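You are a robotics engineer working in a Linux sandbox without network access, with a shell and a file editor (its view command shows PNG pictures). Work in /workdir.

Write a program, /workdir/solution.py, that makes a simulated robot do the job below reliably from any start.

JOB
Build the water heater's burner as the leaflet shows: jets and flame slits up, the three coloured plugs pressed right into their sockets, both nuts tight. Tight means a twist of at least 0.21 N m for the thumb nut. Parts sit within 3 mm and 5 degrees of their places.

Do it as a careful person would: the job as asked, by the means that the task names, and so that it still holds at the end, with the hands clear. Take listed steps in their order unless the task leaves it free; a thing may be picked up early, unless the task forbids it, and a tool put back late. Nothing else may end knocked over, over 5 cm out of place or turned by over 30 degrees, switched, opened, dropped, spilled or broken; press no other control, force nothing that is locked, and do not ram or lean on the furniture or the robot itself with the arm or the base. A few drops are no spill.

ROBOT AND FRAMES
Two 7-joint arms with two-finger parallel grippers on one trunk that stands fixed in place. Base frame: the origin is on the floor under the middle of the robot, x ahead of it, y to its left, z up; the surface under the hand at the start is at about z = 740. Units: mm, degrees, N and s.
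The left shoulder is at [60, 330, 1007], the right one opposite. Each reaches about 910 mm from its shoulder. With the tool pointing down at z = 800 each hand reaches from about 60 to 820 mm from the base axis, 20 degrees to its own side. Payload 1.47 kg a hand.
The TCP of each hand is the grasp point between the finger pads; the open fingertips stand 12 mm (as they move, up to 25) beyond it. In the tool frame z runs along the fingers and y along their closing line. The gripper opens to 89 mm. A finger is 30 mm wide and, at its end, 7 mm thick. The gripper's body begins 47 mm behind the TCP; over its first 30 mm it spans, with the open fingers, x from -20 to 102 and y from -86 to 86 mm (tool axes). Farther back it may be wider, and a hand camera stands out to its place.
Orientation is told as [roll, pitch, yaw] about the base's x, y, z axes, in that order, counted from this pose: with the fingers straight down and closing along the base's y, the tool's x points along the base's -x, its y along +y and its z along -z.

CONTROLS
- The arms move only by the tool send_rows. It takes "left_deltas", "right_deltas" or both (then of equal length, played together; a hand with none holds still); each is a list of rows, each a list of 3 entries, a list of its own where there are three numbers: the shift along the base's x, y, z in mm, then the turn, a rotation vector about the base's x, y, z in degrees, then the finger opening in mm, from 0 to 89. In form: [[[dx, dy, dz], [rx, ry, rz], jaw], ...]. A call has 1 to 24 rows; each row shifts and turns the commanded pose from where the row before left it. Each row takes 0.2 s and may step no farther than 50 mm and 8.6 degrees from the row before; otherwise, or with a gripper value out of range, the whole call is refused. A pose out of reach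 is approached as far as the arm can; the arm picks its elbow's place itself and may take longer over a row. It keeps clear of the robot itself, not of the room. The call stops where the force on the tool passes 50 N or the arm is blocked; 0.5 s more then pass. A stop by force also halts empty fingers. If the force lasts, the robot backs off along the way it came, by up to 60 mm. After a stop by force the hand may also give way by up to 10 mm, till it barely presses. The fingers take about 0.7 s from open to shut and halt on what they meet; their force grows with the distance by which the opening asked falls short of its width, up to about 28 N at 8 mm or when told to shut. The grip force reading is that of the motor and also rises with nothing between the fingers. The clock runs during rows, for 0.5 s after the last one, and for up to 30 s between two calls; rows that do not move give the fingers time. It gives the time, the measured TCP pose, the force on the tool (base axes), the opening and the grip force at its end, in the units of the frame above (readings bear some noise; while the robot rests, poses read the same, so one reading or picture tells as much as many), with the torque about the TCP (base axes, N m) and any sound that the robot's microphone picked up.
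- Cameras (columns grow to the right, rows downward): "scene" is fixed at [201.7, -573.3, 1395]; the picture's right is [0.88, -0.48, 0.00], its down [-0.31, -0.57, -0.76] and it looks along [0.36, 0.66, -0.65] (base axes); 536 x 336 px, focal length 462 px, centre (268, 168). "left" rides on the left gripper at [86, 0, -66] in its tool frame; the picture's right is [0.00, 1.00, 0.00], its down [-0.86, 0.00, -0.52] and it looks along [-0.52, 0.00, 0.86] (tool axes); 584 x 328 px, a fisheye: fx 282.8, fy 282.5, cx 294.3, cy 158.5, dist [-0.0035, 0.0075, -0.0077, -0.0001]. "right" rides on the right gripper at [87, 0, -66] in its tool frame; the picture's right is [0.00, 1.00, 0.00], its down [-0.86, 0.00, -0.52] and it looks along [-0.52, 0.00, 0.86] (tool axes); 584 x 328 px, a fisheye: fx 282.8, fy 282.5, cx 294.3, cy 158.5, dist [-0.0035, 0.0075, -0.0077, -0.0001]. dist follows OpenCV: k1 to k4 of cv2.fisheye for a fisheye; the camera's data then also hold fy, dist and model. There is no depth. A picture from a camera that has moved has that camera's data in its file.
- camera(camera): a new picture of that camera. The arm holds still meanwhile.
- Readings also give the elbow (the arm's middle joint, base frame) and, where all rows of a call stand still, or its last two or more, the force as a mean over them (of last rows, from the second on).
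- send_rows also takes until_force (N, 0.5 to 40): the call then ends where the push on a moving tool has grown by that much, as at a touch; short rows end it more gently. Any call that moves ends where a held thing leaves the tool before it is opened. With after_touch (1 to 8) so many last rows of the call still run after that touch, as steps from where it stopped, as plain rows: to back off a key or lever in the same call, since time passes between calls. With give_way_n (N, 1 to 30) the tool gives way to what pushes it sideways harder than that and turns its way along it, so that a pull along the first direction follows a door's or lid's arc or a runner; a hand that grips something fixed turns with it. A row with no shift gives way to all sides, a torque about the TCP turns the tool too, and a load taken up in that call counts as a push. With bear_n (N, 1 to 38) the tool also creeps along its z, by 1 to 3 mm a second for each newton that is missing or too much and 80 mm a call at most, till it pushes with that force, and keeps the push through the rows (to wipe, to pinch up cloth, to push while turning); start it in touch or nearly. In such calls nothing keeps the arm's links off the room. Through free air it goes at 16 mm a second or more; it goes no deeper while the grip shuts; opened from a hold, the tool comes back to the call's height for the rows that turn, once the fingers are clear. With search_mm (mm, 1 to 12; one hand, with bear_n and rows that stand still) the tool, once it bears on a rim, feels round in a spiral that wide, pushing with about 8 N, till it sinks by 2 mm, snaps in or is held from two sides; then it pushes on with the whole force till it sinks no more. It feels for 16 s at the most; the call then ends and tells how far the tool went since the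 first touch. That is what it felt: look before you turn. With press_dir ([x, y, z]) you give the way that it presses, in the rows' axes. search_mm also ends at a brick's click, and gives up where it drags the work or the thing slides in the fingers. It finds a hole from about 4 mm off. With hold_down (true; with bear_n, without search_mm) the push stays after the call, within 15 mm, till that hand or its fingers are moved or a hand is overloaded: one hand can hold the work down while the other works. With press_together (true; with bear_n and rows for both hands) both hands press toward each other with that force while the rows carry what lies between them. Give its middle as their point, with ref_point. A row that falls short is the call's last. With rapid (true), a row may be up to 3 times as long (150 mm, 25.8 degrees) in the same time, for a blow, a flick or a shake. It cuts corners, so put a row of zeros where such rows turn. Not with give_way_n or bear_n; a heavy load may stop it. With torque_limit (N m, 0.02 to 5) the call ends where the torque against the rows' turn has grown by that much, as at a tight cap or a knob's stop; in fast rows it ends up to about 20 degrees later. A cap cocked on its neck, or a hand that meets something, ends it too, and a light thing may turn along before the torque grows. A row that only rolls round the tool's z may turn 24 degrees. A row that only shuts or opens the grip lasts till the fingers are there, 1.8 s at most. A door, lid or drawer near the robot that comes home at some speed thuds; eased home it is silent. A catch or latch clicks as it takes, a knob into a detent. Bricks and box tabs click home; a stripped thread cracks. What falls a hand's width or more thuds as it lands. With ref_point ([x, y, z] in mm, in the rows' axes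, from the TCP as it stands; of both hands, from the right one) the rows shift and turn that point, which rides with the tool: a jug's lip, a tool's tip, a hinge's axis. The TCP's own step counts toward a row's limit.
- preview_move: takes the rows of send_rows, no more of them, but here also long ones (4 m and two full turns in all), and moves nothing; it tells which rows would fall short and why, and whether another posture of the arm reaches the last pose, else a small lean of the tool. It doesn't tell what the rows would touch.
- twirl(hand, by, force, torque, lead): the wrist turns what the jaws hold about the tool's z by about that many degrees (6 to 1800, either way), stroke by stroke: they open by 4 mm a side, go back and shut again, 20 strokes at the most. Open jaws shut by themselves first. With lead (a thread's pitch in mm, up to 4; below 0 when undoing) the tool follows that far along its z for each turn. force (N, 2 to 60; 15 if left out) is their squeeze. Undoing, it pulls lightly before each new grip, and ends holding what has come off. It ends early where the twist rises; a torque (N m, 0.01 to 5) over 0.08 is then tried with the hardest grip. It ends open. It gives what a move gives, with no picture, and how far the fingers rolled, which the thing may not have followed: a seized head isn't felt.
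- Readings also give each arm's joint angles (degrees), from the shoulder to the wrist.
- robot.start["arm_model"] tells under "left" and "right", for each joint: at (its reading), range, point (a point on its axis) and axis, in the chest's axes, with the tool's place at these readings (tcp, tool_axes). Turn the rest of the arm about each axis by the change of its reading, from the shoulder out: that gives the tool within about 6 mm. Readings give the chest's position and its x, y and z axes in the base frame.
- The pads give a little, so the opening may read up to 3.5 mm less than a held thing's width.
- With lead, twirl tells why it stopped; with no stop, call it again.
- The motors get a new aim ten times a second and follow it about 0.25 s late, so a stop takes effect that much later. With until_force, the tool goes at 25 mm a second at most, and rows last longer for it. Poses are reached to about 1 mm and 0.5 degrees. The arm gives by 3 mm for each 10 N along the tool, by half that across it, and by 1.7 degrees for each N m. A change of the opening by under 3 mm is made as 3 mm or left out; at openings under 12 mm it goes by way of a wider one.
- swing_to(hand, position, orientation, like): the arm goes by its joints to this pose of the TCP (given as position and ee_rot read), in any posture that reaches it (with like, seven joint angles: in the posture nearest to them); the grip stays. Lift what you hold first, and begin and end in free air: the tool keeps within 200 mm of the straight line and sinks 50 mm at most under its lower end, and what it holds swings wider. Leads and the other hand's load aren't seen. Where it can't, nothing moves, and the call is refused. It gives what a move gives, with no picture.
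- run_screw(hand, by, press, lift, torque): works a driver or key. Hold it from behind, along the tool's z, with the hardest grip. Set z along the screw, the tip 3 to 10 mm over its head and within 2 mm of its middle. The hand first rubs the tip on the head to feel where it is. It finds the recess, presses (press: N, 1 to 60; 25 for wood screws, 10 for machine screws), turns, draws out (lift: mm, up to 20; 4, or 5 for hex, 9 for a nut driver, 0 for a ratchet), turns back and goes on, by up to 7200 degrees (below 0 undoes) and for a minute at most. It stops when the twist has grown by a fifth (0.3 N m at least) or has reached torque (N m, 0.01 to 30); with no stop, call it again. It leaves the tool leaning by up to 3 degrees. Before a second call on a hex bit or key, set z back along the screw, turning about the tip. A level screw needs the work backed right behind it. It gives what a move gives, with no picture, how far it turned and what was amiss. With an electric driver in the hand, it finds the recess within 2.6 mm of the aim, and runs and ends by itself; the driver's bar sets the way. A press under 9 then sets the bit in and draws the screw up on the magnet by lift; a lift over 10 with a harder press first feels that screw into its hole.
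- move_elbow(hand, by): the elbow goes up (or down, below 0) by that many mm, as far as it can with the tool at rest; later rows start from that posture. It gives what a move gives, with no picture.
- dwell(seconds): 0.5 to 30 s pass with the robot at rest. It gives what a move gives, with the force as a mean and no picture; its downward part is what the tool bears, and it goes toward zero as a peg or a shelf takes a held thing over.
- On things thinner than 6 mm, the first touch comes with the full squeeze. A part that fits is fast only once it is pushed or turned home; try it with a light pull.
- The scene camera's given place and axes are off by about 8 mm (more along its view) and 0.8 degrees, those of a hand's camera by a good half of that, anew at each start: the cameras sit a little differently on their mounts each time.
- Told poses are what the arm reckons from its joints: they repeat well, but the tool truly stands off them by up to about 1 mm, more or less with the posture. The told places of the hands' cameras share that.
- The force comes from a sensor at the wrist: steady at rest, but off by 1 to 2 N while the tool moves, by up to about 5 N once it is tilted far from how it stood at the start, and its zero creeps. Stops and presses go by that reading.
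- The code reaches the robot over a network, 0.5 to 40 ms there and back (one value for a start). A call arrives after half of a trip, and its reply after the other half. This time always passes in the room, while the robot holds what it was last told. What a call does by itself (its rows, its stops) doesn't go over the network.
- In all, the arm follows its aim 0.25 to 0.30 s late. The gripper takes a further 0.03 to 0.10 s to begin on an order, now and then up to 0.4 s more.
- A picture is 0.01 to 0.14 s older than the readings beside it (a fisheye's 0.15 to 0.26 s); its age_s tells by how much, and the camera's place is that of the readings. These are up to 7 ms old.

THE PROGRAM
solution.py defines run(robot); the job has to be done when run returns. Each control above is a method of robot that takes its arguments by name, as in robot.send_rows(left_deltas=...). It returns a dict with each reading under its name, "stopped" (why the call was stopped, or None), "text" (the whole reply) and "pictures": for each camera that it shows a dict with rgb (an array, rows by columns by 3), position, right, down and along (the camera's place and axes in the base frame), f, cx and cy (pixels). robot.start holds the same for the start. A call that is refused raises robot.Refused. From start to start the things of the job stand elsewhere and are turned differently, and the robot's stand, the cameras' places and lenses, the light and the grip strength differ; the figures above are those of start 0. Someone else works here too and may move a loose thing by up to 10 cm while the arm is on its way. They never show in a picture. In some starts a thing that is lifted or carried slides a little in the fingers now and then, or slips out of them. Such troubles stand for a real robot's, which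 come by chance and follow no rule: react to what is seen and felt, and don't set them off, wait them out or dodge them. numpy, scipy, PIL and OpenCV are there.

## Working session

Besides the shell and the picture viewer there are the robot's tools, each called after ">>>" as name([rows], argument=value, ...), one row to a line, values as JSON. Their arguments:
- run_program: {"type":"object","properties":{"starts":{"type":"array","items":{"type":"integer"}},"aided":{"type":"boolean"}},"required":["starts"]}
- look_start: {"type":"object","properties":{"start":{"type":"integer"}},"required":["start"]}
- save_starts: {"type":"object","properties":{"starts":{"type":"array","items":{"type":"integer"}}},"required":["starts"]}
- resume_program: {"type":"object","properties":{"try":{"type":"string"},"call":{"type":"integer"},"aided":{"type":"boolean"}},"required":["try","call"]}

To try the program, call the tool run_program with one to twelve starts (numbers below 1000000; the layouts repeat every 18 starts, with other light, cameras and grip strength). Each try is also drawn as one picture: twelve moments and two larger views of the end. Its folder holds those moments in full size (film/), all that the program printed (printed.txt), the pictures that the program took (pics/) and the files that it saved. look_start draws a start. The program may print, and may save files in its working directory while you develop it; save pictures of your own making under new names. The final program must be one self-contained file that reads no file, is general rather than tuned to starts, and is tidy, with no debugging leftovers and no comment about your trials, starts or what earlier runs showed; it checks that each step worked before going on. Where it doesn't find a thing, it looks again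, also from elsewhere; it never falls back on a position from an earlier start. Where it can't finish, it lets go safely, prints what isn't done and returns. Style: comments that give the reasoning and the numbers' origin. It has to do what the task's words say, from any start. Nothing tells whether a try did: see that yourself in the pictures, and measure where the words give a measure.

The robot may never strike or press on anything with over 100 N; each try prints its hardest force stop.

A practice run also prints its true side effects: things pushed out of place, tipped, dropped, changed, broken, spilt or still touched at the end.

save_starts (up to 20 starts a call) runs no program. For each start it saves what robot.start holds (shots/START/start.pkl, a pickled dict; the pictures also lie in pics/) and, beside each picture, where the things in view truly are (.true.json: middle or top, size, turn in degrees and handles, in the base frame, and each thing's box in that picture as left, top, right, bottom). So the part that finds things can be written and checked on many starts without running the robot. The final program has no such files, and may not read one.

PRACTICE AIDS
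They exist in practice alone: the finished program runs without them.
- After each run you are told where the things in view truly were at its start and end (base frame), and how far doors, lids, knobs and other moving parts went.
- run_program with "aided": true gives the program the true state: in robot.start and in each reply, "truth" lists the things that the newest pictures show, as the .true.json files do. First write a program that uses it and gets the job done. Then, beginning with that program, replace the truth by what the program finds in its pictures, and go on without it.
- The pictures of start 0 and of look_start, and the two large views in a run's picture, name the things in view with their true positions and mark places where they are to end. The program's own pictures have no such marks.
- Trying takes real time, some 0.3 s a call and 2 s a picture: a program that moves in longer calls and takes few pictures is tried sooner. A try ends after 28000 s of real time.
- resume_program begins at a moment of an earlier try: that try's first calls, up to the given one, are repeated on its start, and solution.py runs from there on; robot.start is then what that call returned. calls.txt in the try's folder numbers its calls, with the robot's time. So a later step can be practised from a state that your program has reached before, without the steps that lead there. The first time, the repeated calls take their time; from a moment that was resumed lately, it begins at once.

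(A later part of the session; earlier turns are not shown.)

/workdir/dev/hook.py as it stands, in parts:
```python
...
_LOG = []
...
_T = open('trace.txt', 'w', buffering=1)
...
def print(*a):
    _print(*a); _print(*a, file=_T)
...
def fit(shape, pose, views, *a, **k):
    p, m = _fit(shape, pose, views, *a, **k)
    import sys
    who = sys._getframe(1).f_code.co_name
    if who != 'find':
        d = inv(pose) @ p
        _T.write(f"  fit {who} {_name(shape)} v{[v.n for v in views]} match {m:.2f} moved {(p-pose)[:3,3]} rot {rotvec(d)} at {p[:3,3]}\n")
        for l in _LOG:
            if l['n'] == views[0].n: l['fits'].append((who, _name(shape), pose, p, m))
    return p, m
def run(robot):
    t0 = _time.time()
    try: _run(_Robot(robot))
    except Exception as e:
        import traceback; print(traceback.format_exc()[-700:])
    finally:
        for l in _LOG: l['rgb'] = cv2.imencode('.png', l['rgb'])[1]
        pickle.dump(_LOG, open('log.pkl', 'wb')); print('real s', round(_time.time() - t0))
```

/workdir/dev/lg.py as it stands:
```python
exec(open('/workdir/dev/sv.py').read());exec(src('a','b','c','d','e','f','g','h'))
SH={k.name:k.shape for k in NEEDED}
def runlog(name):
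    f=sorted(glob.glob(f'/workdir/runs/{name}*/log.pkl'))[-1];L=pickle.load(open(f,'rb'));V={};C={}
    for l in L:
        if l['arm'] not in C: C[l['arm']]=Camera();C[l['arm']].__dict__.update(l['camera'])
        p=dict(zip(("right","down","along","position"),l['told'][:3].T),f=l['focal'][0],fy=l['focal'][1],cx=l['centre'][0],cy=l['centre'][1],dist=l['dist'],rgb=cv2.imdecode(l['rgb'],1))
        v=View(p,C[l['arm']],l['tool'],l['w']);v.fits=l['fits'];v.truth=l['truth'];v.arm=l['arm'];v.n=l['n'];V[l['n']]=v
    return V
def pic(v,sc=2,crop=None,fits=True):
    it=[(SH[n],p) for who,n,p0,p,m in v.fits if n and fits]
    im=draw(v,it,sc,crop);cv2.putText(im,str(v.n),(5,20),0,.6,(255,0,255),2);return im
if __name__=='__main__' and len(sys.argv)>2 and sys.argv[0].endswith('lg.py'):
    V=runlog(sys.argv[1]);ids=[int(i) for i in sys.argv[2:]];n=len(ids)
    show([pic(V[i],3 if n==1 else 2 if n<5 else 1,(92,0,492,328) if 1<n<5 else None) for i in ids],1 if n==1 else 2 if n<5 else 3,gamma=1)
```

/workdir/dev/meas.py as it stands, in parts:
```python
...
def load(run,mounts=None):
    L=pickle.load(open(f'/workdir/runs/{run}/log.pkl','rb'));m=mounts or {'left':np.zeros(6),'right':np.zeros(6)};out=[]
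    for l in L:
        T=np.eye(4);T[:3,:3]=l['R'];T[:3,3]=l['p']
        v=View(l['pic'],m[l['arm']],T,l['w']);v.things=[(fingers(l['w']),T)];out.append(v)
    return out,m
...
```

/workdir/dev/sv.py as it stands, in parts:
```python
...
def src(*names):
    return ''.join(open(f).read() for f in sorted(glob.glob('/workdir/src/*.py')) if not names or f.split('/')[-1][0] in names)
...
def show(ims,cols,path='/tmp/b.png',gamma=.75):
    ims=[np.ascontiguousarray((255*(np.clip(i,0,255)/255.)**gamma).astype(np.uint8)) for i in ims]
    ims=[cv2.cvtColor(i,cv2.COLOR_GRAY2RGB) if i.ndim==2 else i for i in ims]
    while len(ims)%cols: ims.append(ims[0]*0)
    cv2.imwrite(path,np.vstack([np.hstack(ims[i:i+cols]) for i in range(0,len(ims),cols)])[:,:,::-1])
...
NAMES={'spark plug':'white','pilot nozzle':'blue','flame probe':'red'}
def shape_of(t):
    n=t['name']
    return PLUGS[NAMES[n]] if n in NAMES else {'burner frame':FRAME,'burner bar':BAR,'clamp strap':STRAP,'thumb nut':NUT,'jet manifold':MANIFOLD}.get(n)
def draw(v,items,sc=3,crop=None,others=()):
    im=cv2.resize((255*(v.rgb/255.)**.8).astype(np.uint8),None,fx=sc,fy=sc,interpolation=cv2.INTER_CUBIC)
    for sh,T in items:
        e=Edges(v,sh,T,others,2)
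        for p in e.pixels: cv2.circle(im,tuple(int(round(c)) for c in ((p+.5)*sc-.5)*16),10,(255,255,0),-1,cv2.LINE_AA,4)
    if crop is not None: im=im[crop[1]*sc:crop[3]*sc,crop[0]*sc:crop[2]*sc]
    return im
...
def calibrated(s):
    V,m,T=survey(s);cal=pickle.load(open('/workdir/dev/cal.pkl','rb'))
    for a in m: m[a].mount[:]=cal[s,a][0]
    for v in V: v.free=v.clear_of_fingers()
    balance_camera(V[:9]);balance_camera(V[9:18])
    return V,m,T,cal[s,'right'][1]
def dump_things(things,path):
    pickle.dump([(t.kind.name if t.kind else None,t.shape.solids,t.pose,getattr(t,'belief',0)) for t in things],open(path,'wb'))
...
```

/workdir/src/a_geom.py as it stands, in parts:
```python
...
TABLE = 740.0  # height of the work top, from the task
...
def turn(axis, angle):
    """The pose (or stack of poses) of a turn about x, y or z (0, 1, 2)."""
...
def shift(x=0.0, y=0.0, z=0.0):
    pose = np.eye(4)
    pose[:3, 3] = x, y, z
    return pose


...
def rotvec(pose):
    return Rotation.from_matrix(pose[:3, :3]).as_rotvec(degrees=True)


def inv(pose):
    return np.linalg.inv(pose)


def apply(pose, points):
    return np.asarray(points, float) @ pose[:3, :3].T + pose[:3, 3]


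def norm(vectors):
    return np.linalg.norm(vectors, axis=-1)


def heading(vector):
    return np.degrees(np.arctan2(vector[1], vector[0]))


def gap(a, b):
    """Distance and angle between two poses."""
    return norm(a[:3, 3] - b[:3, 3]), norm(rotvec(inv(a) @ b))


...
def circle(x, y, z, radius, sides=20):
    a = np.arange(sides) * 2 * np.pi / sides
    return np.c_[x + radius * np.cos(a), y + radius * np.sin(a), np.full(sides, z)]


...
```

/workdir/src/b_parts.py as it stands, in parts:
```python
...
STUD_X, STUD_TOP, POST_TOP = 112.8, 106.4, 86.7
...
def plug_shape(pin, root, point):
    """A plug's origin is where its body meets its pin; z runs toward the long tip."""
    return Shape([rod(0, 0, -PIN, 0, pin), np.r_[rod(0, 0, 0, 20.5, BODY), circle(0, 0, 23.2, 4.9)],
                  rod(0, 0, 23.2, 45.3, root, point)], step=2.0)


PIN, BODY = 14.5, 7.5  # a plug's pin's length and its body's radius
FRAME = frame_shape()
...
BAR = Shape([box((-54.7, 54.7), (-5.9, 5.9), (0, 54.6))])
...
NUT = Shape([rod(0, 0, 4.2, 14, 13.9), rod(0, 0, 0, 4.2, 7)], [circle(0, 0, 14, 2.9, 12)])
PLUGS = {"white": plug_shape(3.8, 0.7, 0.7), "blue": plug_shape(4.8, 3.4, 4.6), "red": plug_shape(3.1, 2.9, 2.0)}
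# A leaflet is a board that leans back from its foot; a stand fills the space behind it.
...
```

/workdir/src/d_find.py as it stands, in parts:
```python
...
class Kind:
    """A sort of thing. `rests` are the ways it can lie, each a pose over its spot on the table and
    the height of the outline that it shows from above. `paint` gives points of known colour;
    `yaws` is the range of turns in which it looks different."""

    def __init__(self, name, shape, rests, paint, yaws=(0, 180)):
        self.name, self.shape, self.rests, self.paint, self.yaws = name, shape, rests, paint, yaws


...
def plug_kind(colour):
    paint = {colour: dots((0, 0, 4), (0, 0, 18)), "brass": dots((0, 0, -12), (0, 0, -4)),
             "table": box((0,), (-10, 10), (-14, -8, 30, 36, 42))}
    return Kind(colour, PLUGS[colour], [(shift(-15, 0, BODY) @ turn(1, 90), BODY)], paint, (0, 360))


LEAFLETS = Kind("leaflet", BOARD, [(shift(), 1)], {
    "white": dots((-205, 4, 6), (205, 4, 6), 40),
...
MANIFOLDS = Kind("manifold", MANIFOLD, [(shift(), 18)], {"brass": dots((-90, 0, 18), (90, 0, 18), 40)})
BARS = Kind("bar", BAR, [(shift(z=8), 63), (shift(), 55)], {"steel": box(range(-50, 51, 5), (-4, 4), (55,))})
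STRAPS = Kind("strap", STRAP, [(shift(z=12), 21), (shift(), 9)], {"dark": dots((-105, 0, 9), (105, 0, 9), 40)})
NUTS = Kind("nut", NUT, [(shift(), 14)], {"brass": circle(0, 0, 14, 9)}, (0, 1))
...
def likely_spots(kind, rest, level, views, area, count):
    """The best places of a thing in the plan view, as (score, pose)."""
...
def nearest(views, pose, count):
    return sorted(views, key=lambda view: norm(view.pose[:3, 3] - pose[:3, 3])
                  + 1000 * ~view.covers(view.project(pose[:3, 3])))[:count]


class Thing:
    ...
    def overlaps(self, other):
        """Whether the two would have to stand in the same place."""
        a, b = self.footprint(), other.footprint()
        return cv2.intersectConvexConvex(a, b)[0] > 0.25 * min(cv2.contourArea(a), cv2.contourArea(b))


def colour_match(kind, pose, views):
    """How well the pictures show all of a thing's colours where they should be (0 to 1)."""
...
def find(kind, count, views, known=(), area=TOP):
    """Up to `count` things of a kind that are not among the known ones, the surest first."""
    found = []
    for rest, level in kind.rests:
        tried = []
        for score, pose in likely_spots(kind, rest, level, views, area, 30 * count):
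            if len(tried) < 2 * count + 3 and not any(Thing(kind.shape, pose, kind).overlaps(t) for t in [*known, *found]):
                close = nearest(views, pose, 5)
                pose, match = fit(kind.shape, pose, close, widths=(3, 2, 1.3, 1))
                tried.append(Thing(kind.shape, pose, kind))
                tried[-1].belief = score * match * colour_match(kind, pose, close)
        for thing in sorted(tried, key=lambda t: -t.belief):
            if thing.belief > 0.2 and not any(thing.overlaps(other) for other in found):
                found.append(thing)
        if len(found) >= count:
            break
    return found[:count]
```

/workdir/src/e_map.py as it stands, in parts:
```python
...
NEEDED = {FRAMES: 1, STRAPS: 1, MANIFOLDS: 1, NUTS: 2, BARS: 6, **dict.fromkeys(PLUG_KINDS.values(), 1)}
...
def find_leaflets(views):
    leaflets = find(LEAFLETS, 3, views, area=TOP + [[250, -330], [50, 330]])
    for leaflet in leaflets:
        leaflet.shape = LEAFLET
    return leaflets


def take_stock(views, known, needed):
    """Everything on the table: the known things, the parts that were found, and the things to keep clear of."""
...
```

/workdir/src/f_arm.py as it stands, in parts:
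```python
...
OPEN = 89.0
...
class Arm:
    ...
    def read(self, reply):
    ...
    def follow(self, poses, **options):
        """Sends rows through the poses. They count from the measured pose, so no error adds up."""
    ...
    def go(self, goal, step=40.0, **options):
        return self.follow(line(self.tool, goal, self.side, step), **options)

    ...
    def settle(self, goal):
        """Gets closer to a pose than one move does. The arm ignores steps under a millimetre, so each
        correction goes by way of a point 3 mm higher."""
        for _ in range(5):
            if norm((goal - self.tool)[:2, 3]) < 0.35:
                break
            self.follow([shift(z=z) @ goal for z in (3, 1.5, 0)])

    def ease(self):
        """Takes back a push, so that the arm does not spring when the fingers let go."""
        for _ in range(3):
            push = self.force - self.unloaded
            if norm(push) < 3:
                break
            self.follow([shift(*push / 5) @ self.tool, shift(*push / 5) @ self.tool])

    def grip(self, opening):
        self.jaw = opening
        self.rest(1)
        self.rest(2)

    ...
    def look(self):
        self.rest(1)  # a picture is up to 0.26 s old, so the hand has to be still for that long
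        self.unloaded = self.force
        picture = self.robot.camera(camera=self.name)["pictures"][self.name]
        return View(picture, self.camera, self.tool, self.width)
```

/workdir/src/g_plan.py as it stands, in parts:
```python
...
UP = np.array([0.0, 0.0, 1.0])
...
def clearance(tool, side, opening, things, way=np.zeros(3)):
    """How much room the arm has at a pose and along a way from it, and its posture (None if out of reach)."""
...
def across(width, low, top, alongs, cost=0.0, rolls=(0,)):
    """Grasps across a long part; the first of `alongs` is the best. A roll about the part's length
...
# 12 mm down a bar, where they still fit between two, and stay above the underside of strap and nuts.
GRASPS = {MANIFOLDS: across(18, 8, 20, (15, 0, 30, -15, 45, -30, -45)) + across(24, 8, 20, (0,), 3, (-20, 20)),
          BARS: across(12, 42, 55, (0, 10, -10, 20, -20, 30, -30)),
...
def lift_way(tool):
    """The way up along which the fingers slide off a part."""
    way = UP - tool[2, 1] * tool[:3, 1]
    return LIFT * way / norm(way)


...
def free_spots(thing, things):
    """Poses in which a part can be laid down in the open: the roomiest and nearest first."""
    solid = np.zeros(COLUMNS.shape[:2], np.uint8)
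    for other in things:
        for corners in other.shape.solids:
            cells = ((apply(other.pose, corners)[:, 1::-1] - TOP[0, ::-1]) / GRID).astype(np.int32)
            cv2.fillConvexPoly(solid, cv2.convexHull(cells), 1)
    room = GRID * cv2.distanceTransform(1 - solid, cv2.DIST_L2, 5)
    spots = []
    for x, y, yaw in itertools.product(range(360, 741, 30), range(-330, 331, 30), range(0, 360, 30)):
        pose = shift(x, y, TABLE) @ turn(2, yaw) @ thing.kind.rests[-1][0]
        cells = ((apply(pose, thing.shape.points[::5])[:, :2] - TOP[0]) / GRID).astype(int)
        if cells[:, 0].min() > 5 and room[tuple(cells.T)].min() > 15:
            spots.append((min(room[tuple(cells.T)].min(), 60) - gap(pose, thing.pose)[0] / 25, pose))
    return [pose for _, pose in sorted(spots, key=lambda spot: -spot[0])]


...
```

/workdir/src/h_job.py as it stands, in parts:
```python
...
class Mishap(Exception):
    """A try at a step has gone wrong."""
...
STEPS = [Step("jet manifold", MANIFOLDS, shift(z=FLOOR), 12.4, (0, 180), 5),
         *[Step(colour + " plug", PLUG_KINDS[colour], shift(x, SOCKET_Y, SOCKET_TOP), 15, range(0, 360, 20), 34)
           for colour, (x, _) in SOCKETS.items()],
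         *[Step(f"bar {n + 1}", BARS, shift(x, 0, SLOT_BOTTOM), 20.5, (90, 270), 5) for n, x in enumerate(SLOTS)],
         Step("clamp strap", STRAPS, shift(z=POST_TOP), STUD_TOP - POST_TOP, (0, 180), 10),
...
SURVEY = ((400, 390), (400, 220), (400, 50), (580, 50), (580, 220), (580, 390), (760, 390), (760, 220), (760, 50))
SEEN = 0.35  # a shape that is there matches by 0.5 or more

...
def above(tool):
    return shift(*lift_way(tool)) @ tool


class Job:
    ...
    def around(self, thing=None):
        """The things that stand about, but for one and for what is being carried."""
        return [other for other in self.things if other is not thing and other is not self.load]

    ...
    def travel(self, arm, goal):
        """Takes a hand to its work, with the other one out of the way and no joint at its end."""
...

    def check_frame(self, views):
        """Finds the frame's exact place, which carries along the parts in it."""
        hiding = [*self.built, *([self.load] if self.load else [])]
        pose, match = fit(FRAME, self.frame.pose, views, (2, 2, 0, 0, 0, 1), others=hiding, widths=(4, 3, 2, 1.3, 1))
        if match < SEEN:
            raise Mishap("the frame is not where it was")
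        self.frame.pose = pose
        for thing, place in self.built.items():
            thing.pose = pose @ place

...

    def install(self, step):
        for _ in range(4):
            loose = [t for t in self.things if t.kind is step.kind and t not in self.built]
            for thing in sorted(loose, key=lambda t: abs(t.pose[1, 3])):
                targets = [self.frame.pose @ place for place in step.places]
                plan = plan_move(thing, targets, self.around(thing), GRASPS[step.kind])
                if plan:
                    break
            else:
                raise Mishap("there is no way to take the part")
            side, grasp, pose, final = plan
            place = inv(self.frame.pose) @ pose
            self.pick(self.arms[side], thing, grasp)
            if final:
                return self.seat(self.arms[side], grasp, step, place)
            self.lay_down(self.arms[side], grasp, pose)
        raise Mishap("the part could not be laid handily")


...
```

View /tmp/b.png

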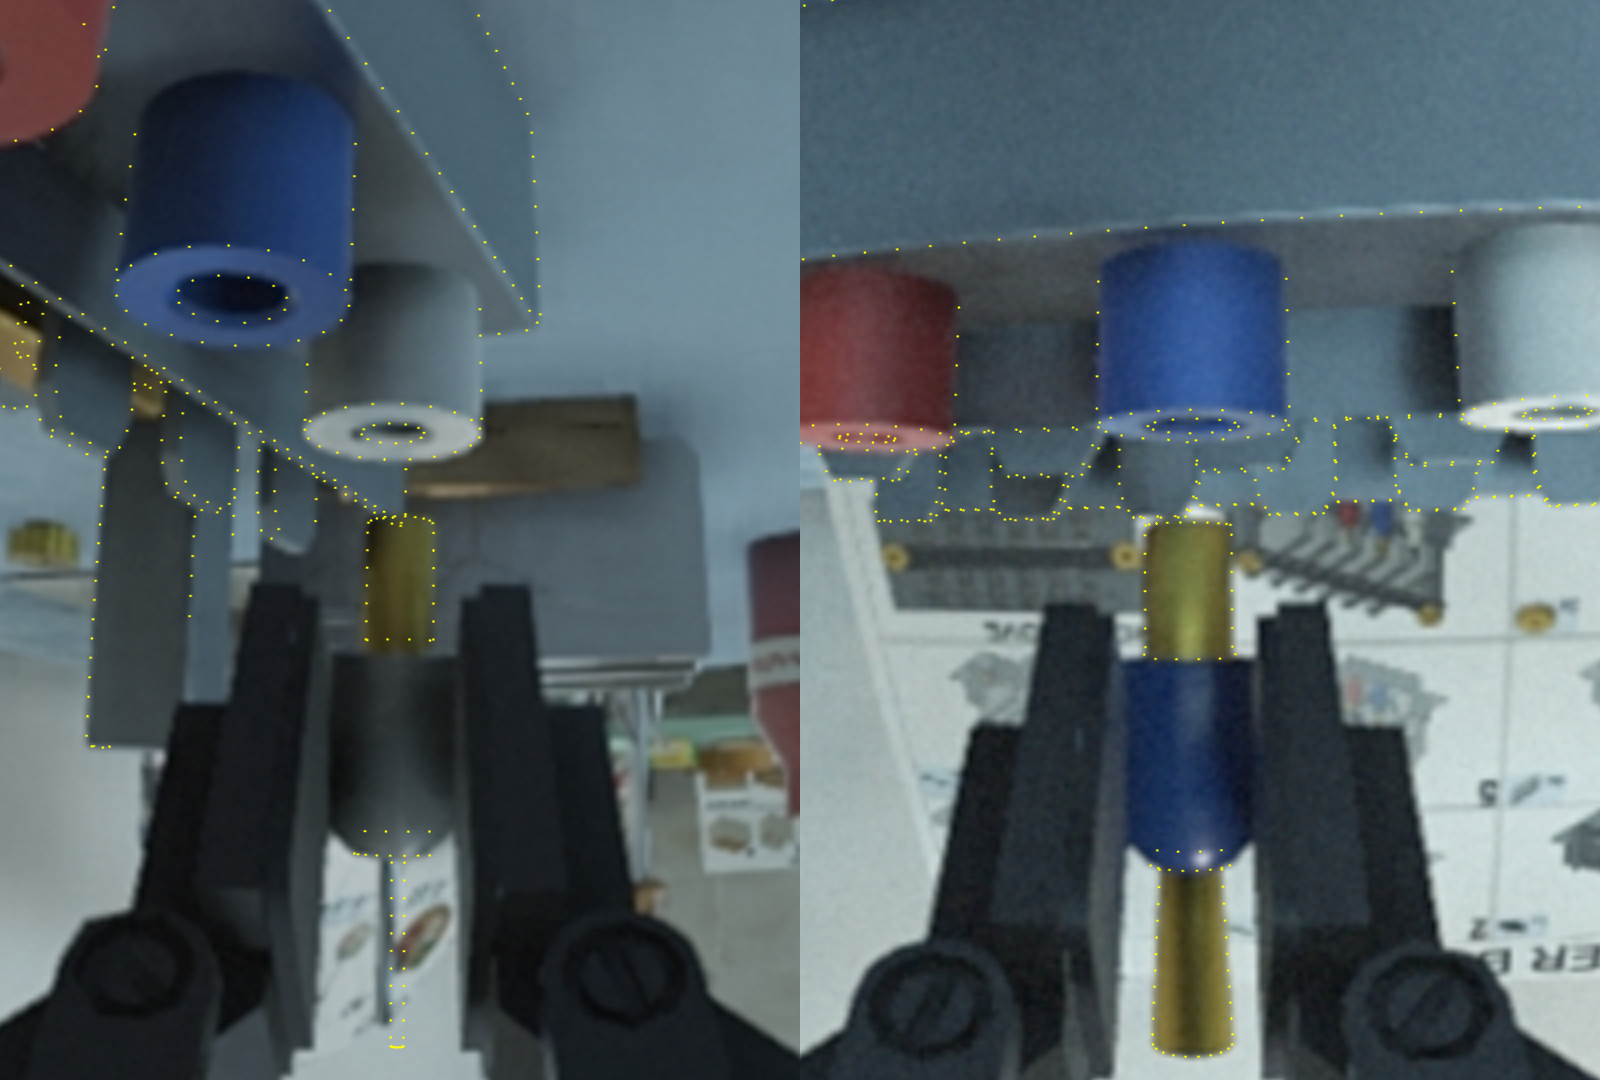

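```bash
cd /workdir && cat > dev/t_ins2.py <<'E'
exec(open('/workdir/dev/lg.py').read())
V=runlog('017');ims=[]
for c,ids in(('white',(121,125,128)),('blue',(155,161)),('red',(181,184))):
    v0=V[ids[0]];held0=inv(v0.tool)@v0.fits[0][2]
    for i in ids:
        v=V[i];R=[]
        for a in(-20,-10,0,10,20):
            piv=v.tool@shift(*apply(held0,[0,0,11]))
            p,m=fit(PLUGS[c],piv@turn(1,a)@inv(piv)@v.tool@held0,[v],(3,.3,3,.3,6,.3),piv,widths=(5,3,2,1.3,1,1,1));d=inv(v.tool)@p
            R.append((m,p));print('%s %d %d m%.2f'%(c,i,a,m),apply(d,[0,0,-PIN]),'rot %.1f'%rotvec(d@inv(held0))[1],end=' | ')
        print()
        ims.append(draw(v,[(PLUGS[c],max(R,key=lambda r:r[0])[1])],5,(262,160,322,328)))
show(ims,7,gamma=1)
E
python3 dev/t_ins2.py | sed 's/  */ /g'
```

```text
white 121 -20 m0.43 [ 6.93 0.14 43.14] rot -10.6 | white 121 -10 m0.46 [ 7.81 0.15 42.72] rot -8.0 | white 121 0 m0.59 [12.07 0.22 38.49] rot 10.9 | white 121 10 m0.63 [12.84 0.26 37.64] rot 13.1 | white 121 20 m0.64 [13.59 0.27 36.79] rot 15.0 | 
white 125 -20 m0.37 [-0.39 -0.13 44.9 ] rot -18.8 | white 125 -10 m0.33 [ 4.62 0.21 44.33] rot -4.4 | white 125 0 m0.43 [10.14 0.38 40.73] rot 2.8 | white 125 10 m0.45 [12.75 0.38 37.99] rot 12.0 | white 125 20 m0.47 [14.3 0.4 36.13] rot 16.5 | 
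white 128 -20 m0.34 [-1.24 0.24 45.48] rot -18.7 | white 128 -10 m0.45 [ 5.06 0.3 44.21] rot -3.3 | white 128 0 m0.50 [10.39 0.4 40.37] rot 5.2 | white 128 10 m0.53 [12.18 0.44 38.48] rot 11.6 | white 128 20 m0.56 [13.72 0.44 36.7 ] rot 16.0 | 
blue 155 -20 m0.74 [ 9.91 0.24 40.82] rot -1.4 | blue 155 -10 m0.75 [10.4 0.25 40.3 ] rot -0.5 | blue 155 0 m0.75 [11.54 0.28 39.28] rot 0.8 | blue 155 10 m0.74 [12.17 0.29 38.65] rot 1.7 | blue 155 20 m0.53 [14.85 0.34 33.5 ] rot 16.3 | 
blue 161 -20 m0.73 [ 9.93 -0.25 41.74] rot -1.8 | blue 161 -10 m0.76 [10.69 -0.26 40.75] rot -0.1 | blue 161 0 m0.76 [11.36 -0.26 40.08] rot 0.8 | blue 161 10 m0.76 [11.92 -0.25 39.52] rot 1.6 | blue 161 20 m0.58 [15.73 -0.25 32.83] rot 17.4 | 
red 181 -20 m0.42 [-24.79 -0.03 10.82] rot -17.7 | red 181 -10 m0.47 [-28.55 -0.08 15.41] rot -8.8 | red 181 0 m0.70 [-26.38 -0.05 17.83] rot 1.1 | red 181 10 m0.51 [-26.33 -0.05 23.95] rot 10.0 | red 181 20 m0.43 [-25.79 0.04 23.28] rot 17.2 | 
red 184 -20 m0.39 [-25.81 0.12 9.78] rot -20.8 | red 184 -10 m0.50 [-28.95 0.21 16.55] rot -6.4 | red 184 0 m0.69 [-28.18 0.23 18.54] rot 0.6 | red 184 10 m0.51 [-27.58 0.21 24.38] rot 10.1 | red 184 20 m0.44 [-25.8 0.28 26.6 ] rot 17.6 | 
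```

View /tmp/b.png

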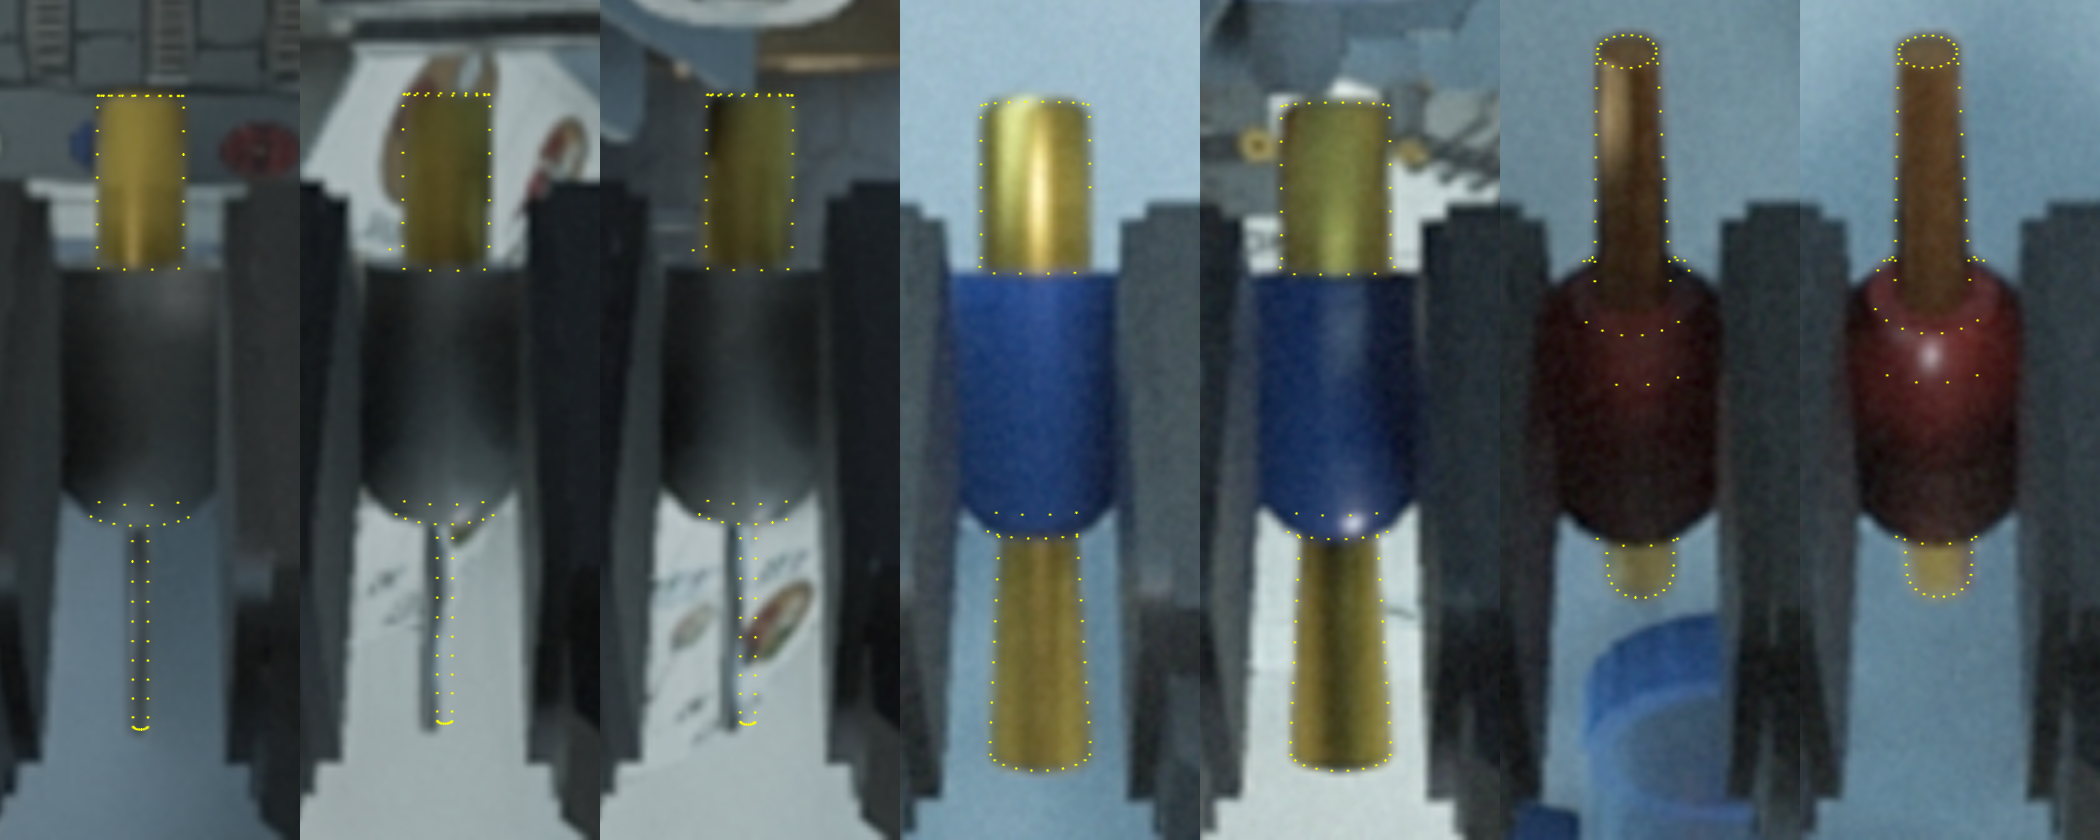

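```bash
cd /workdir && python3 - <<'E'
p='/workdir/src/b_parts.py';s=open(p).read()
s=s.replace("plug_shape(3.8, 0.7, 0.7)","plug_shape(3.8, 1.1, 1.1)");open(p,'w').write(s)

p='/workdir/src/d_find.py';s=open(p).read()
old=s[s.index("    return Kind(colour, PLUGS"):s.index("LEAFLETS = ")]
new='''    # It lies on its body, or tipped about the body's edge till the pin's end touches the table.
    tipped = np.degrees(np.arctan((BODY - np.ptp(PLUGS[colour].solids[0][:, 0]) / 2) / PIN))
    rests = [(shift(-15) @ turn(1, 90 - tip) @ shift(-BODY), BODY + tip / 7) for tip in (0, tipped)]
    return Kind(colour, PLUGS[colour], rests, paint, (0, 360))


'''
s=s.replace(old,new)
s=s.replace('''BARS = Kind("bar", BAR, [(shift(z=8), 63), (shift(), 55)],''','''BARS = Kind("bar", BAR, [(shift(), 55), (shift(z=8), 63)],''')
s=s.replace('''[(shift(z=12), 21), (shift(), 9)]''','''[(shift(), 9), (shift(z=12), 21)]''')
s=s.replace('''the height of the outline that it shows from above. `paint`''','''the height of the outline that it shows from above; it is laid down in the first. `paint`''')
old=s[s.index("    found = []\n    for rest, level"):]
new='''    tried = []
    for rest, level in kind.rests:
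        spots = [(score, pose) for score, pose in likely_spots(kind, rest, level, views, area, 30 * count)
                 if not any(Thing(kind.shape, pose).overlaps(other) for other in known)]
        for score, pose in spots[:2 * count + 3]:
            close = nearest(views, pose, 5)
            pose, match = fit(kind.shape, pose, close, widths=(3, 2, 1.3, 1))
            tried.append((score * match * colour_match(kind, pose, close), Thing(kind.shape, pose, kind)))
    found = []
    for belief, thing in sorted(tried, key=lambda entry: -entry[0]):
        if belief > 0.2 and not any(thing.overlaps(other) for other in found):
            found.append(thing)
    return found[:count]


def spot_of(thing):
    """A lying thing's spot on the table: its pose with the way that it rests taken out."""
    spots = [thing.pose @ inv(rest) for rest, _ in thing.kind.rests]
    return min(spots, key=lambda spot: abs(spot[2, 3] - TABLE) + 50 * norm(spot[2, :2]) + 50 * (spot[2, 2] < 0))


def look_closely(thing, views, others):
    """Fits a lying thing that may have rolled or tipped a little; returns its pose and the match."""
    spot = spot_of(thing)
    guesses = [spot @ shift(x, y) @ rest for rest, _ in thing.kind.rests for x in (0, -4, 4) for y in (0, -4, 4, -8, 8)]
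    fits = [fit(thing.shape, guess, views, (3, 3, 0.7, 0, 0, 4), others=others, widths=(4, 2, 1.3, 1)) for guess in guesses]
    pose, match = max(fits, key=lambda result: result[1] * colour_match(thing.kind, result[0], views))
    return pose, match * colour_match(thing.kind, pose, views)
'''
s=s.replace(old,new);open(p,'w').write(s)

p='/workdir/src/g_plan.py';s=open(p).read()
s=s.replace("thing.kind.rests[-1][0]","thing.kind.rests[0][0]").replace("14.6","2 * BODY").replace("across(18, 8, 20,","across(18, 6, 18,").replace("across(24, 8, 20,","across(24, 6, 18,")
open(p,'w').write(s)

p='/workdir/src/f_arm.py';s=open(p).read()
old=s[s.index("    def ease(self"):s.index("    def grip(self")]
new='''    def give(self, force):
        """How far the arm gives under a force: 0.3 mm a newton along the tool, half of that across."""
        return 0.15 * (force + self.tool[:3, 2] * (self.tool[:3, 2] @ force))

    def ease(self):
        """Takes back a push, so that the arm does not spring when the fingers let go."""
        for _ in range(4):
            push = self.force - self.unloaded
            if norm(push) < 3.5:
                break
            self.follow([shift(*1.2 * self.give(push)) @ self.tool] * 2)

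'''
s=s.replace(old,new)
s=s.replace('''        self.jaw = opening
        self.rest(1)
        self.rest(2)''','''        self.jaw = opening
        self.rest(3)''')
open(p,'w').write(s)

p='/workdir/src/h_job.py';s=open(p).read()
old=s[s.index("    def check_frame("):s.index("    def install(")]
new='''    def check_frame(self, view):
        """Finds the frame, which carries along the parts in it. Returns its pose as the camera sees it:
        height and tilt are left free, which takes up the errors of arm and camera."""
        hiding = [*self.built, *([self.load] if self.load else [])]
        seen, match = fit(FRAME, self.frame.pose, [view], (2, 2, 1.5, 0.3, 0.3, 1), others=hiding, widths=(5, 3, 2, 1.3, 1, 1))
        if match < SEEN:
            raise Mishap("the frame is not where it was")
        self.frame.pose = shift(*seen[:2, 3], TABLE) @ turn(2, heading(seen[:, 0]))
        for thing, place in self.built.items():
            thing.pose = self.frame.pose @ place
        return seen

    def check_load(self, arm, view):
        """Finds how the part sits in the fingers: as it was taken, or slid and swivelled between the pads."""
        thing, pads = self.load, arm.tool @ shift(z=15)
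        taken = arm.tool @ arm.taken
        pose, match = fit(thing.shape, taken, [view], (1.5, 0.5, 1.5, 0.3, 0.7, 0.4), pads, widths=(5, 3, 2, 1.3, 1, 1))
        slid = [fit(thing.shape, pads @ shift(x, 0, z) @ turn(1, swivel) @ inv(pads) @ taken, [view],
                    (4, 0.5, 4, 0.3, 6, 0.4), pads, widths=(6, 3, 2, 1.3, 1))
                for x, z, swivel in itertools.product((-5, 0, 5), (0, 5), (-20, -10, 0, 10, 20))]
        other, better = max(slid, key=lambda result: result[1])
        if better > match + 0.08:
            pose, match = fit(thing.shape, other, [view], (4, 0.5, 4, 0.3, 6, 0.4), pads, widths=(1.3, 1, 1))
            arm.taken = inv(arm.tool) @ pose
            print("   slid", (inv(taken) @ pose)[:3, 3], rotvec(inv(taken) @ pose))
        thing.pose, arm.held = pose, inv(arm.tool) @ pose

    # Handling ----------------------------------------------------------------------------------

    def pick(self, arm, thing, grasp):
        tool = thing.pose @ grasp.tool
        roomy = [opening for opening in grasp.opening + np.array([0, 5, 10, 15])
                 if opening <= OPEN and clearance(tool, arm.side, opening, self.around(thing), lift_way(tool))[0] > 5]
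        arm.jaw = max(roomy, default=grasp.opening)
        self.travel(arm, above(tool))
        near = [t for t in self.around(thing) if t.shape in SOLID and gap(t.pose, thing.pose)[0] < 150]
        pose, match = look_closely(thing, [arm.look()], near)
        print("   pick", (pose - thing.pose)[:3, 3], rotvec(pose @ inv(thing.pose)), round(match, 2))
        if match < 0.15:
            raise Mishap(f"the {thing.kind.name} is not where it was")
        thing.pose = pose
        tool = shift(z=TABLE - spot_of(thing)[2, 3]) @ pose @ grasp.tool
        arm.go(shift(*0.6 * lift_way(tool)) @ tool)
        arm.go(tool, 3, until_force=5)
        if gap(arm.tool, tool)[0] > 4:
            raise Mishap("the fingers met something on their way down")
        arm.grip(0)
        if not -4 < arm.width - grasp.width < 3:
            raise Mishap("the fingers did not close on the part")
        self.load, arm.held, arm.taken = thing, inv(grasp.level), inv(grasp.level)
        if not arm.go(above(tool), 15):
            raise Mishap(f"the part did not come up ({arm.stopped})")
        self.check_load(arm, arm.look())

    def release(self, arm, grasp):
        arm.ease()
        self.load.pose = arm.tool @ arm.held
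        arm.grip(grasp.opening)
        self.load = arm.held = None
        arm.go(above(arm.tool), 15)

    def lay_down(self, arm, grasp, spot):
        tool = spot @ grasp.level
        self.travel(arm, above(tool))
        self.check_load(arm, arm.look())
        lowest = apply(tool @ arm.held, self.load.shape.corners)[:, 2].min()
        tool = shift(z=TABLE - lowest) @ tool
        arm.go(shift(z=8) @ tool, 15)
        arm.go(shift(z=-3) @ tool, 1.5, until_force=3)
        thing = self.load
        self.release(arm, grasp)
        thing.pose = spot

    def seat(self, arm, grasp, step, place):
        thing, frame = self.load, self.frame.pose

        def tool_at(height):
            return shift(z=height) @ frame @ place @ inv(arm.held)

        def height():
            return (arm.tool @ arm.held - frame @ place)[2, 3]

        self.travel(arm, tool_at(max(STUD_TOP + 25 - apply(place, thing.shape.corners)[:, 2].min(), step.entry + 40)))
        for level in (step.entry + 8, step.entry + 3):
            view = arm.look()
            self.check_load(arm, view)
            frame = self.check_frame(view)
            arm.go(tool_at(level), 15)
        for offset in PECKS:
            arm.settle(shift(*offset) @ tool_at(step.entry + 3))
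            arm.go(shift(z=-3 - height()) @ arm.tool, 1.5, until_force=3)
            print("   touch", offset, round(height(), 1), (arm.tool - tool_at(0))[:2, 3])
            if height() < step.entry - 3:
                break
            arm.go(shift(z=3) @ arm.tool)
        else:
            raise Mishap("the part did not find its way in")
        if step.kind is NUTS:
            arm.rest(bear_n=step.push, press_dir=[0, 0, -1])
            arm.ease()
            arm.read(arm.robot.twirl(hand=arm.name, by=1800, force=20, torque=0.3, lead=1.0))
        else:
            arm.go(shift(0, 0, -height() - 2) @ shift(*arm.give(-step.push * UP)) @ arm.tool, 1, until_force=step.push)
        print("   height", round(height(), 1))
        self.release(arm, grasp)
        self.built[thing] = place
        thing.pose = self.frame.pose @ place

'''
s=s.replace(old,new)
s=s.replace('''SEEN = 0.35''','''PECKS = [(0, 0), *circle(0, 0, 0, 1.1, 6)[:, :2], *circle(0, 0, 0, 2.2, 12)[:, :2]]
SOLID = [kind.shape for kind in NEEDED]
SEEN = 0.35''').replace("15, range(0, 360, 20), 34)","PIN, range(0, 360, 20), 32)").replace("(90, 270), 5)","(90, 270), 8)")
open(p,'w').write(s)
p='/workdir/dev/hook.py';s=open(p).read()
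s=s.replace("if who != 'find':","if who not in ('find', '<listcomp>', 'look_closely') and k.get('widths') != (6, 3, 2, 1.3, 1):")
s=s.replace("def run(robot):","""_lc = look_closely
def look_closely(thing, views, others):
    p, m = _lc(thing, views, others); _LOG[-1]['fits'].append(('pick', thing.kind.name, thing.pose, p, m)); _T.write(f'  look v{views[0].n}\\n'); return p, m
def run(robot):""")
open(p,'w').write(s)
E
cat > dev/t_map.py <<'E'
exec(open('dev/sv.py').read());exec(src('a','b','c','d','e'))
for s in map(int,sys.argv[1:]):
    V,m,T,F=calibrated(s);t0=time.time();V=V[:18];W=take_stock(V,find_leaflets(V),NEEDED);o=[]
    for t in T:
        sh=shape_of(t)
        if sh is None: continue
        c=[(norm((lambda q:(q.min(0)+q.max(0))/2)(apply(inv(turn(2,t['yaw']))@w.pose,sh.corners))-apply(inv(turn(2,t['yaw'])),t['centre'])),w) for w in W if w.shape is sh]
        e,w=min(c,key=lambda a:a[0],default=(99,None))
        if e>2.5 or (t['name'] in NAMES and (abs(w.pose[2,2])>.1 or t['centre'][2]>747)): o.append('%s %.1f z%d tip%d'%(t['name'],e,t['centre'][2],w is not None and abs(w.pose[2,2])>.1))
    print(s,'%.0fs'%(time.time()-t0),len(W),o,flush=True);dump_things(W,f'dev/map{s}.pkl')
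E
export OPENBLAS_NUM_THREADS=1; python3 dev/build.py dev/hook.py; (python3 dev/t_map.py 0 1 2 3 4 5 6 7 8 > /tmp/m1.txt 2>&1 &) ; python3 dev/t_map.py 9 10 11 12 13 14 15 16 17; cat /tmp/m1.txt
```

```text
9 38s 28 ['burner frame 3.3 z794 tip1', 'jet manifold 3.2 z753 tip1', 'burner bar 2.7 z775 tip1', 'burner bar 4.3 z775 tip1', 'burner bar 3.7 z775 tip1', 'clamp strap 3.0 z756 tip1', 'pilot nozzle 2.7 z747 tip0', 'spark plug 3.3 z747 tip0', 'flame probe 3.2 z747 tip0']
10 43s 29 []
11 41s 29 ['burner bar 2.5 z775 tip1']
12 41s 29 ['spark plug 1.4 z748 tip0']
13 41s 29 []
14 40s 28 ['burner bar 7.8 z775 tip1', 'flame probe 2.8 z747 tip0']
15 40s 29 []
16 42s 29 []
17 44s 29 ['flame probe 2.5 z747 tip0']
0 37s 29 []
1 38s 29 []
2 39s 29 []
3 41s 29 []
4 41s 28 []
5 41s 28 ['burner bar 7.7 z775 tip1']
6 40s 29 []
7 42s 29 ['spark plug 3.1 z747 tip0', 'flame probe 2.9 z747 tip0']
8 45s 29 []
```

>>> run_program(starts=[12], aided=true)

```text
start 12: the program ran to its end; ended at 353 s after 227 calls; force stops 0; side effects: bn spark is still touched; picture: runs/019_start12/film.png
truly, at the start (base frame, mm): burner frame middle [555.0, 50.0, 794.0], turned -90.0 degrees; jet manifold middle [682.0, 54.0, 753.0], turned -89.0 degrees; burner bar middle [539.0, 297.0, 775.0], turned -101.0 degrees; burner bar middle [532.0, 263.0, 775.0], turned -101.0 degrees; burner bar middle [526.0, 230.0, 775.0], turned -101.0 degrees; burner bar middle [527.0, -116.0, 775.0], turned -96.0 degrees; burner bar middle [523.0, -150.0, 775.0], turned -96.0 degrees; burner bar middle [520.0, -184.0, 775.0], turned -96.0 degrees; clamp strap middle [739.0, 72.0, 756.0], turned -88.0 degrees; thumb nut middle [710.0, 290.0, 747.0], turned -73.0 degrees; thumb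 nut middle [637.0, 264.0, 747.0], turned 80.0 degrees; pilot nozzle middle [384.0, -27.0, 747.0], turned -46.0 degrees; spark plug middle [757.0, -92.0, 748.0], turned 159.0 degrees; flame probe middle [714.0, -210.0, 747.0], turned 31.0 degrees; slotted block middle [523.0, -150.0, 751.0], turned -96.0 degrees; filter housing middle [503.0, -300.0, 793.0], turned 90.0 degrees
truly, at the end (base frame, mm): burner frame middle [555.0, 50.0, 794.0], turned -90.0 degrees; jet manifold middle [573.0, 50.0, 757.0], turned 90.0 degrees; burner bar middle [539.0, 297.0, 775.0], turned -101.0 degrees; burner bar middle [532.0, 263.0, 775.0], turned -101.0 degrees; burner bar middle [526.0, 230.0, 775.0], turned -101.0 degrees; burner bar middle [527.0, -116.0, 775.0], turned -96.0 degrees; burner bar middle [523.0, -150.0, 775.0], turned -96.0 degrees; burner bar middle [520.0, -184.0, 775.0], turned -96.0 degrees; clamp strap middle [739.0, 72.0, 756.0], turned -88.0 degrees; thumb nut middle [710.0, 290.0, 747.0], turned -73.0 degrees; thumb nut middle [637.0, 264.0, 747.0], turned 80.0 degrees; pilot nozzle middle [384.0, -27.0, 747.0], turned -46.0 degrees; spark plug middle [495.0, 88.0, 825.0], turned -119.0 degrees; flame probe middle [714.0, -210.0, 747.0], turned 31.0 degrees; slotted block middle [532.0, 263.0, 751.0], turned -101.0 degrees; slotted block middle [523.0, -150.0, 751.0], turned -96.0 degrees
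jet manifold
   pick [-0.7  0.4 -0.3] [ 0.   0.  -0.2] 0.35
   touch (0, 0) 2.2 [ 0.1 -0.6]
   height 0.4
white plug
   pick [0.  0.9 0.5] [ -0.3 -14.3   3.7] 0.21
   slid [-6.2  0.5  0.8] [ 0.2 13.3 -0. ]
   slid [ 4.1 -0.6  1.1] [ 0.9 -6.3 -0.2]
   touch (0, 0) 14.8 [-0.1 -0.2]
   touch [1.1 0. ] 14.9 [ 0.8 -0.8]
   touch [0.6 1. ] 14.0 [1.3 0.7]
   touch [-0.5  1. ] 12.9 [-0.3  1.5]
   touch [-1.1  0. ] 14.9 [-1.2 -0. ]
   touch [-0.6 -1. ] 14.7 [-0.1 -1.3]
   touch [ 0.6 -1. ] 14.8 [ 0.6 -1.1]
   touch [2.2 0. ] 14.9 [ 2.1 -0. ]
   touch [1.9 1.1] 14.2 [2.1 0.7]
   touch [1.1 1.9] 13.0 [0.9 1.8]
   touch [0.  2.2] 12.8 [0.5 1.8]
   touch [-1.1  1.9] 13.9 [-0.7  2.1]
   touch [-1.9  1.1] 14.9 [-1.9  1.4]
   touch [-2.2  0. ] 15.1 [-2.1  0.2]
   touch [-1.9 -1.1] 15.3 [-2. -1.]
   touch [-1.1 -1.9] 15.0 [-1.  -2.2]
   touch [-0.  -2.2] 15.0 [-0.6 -2.7]
   touch [ 1.1 -1.9] 15.0 [ 1.6 -1.4]
   touch [ 1.9 -1.1] 15.0 [ 1.9 -1.8]
Traceback (most recent call last):
  File "solution.py", line 1316, in run
    try: _run(_Robot(robot))
         ~~~~^^^^^^^^^^^^^^^
  File "solution.py", line 1261, in run
    job.install(step)
    ~~~~~~~~~~~^^^^^^
  File "solution.py", line 1251, in install
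    return self.seat(self.arms[side], grasp, step, place)
           ~~~~~~~~~^^^^^^^^^^^^^^^^^^^^^^^^^^^^^^^^^^^^^
  File "solution.py", line 1225, in seat
    raise Mishap("the part did not find its way in")
<run_path>.Mishap: the part did not find its way in

real s 219
```

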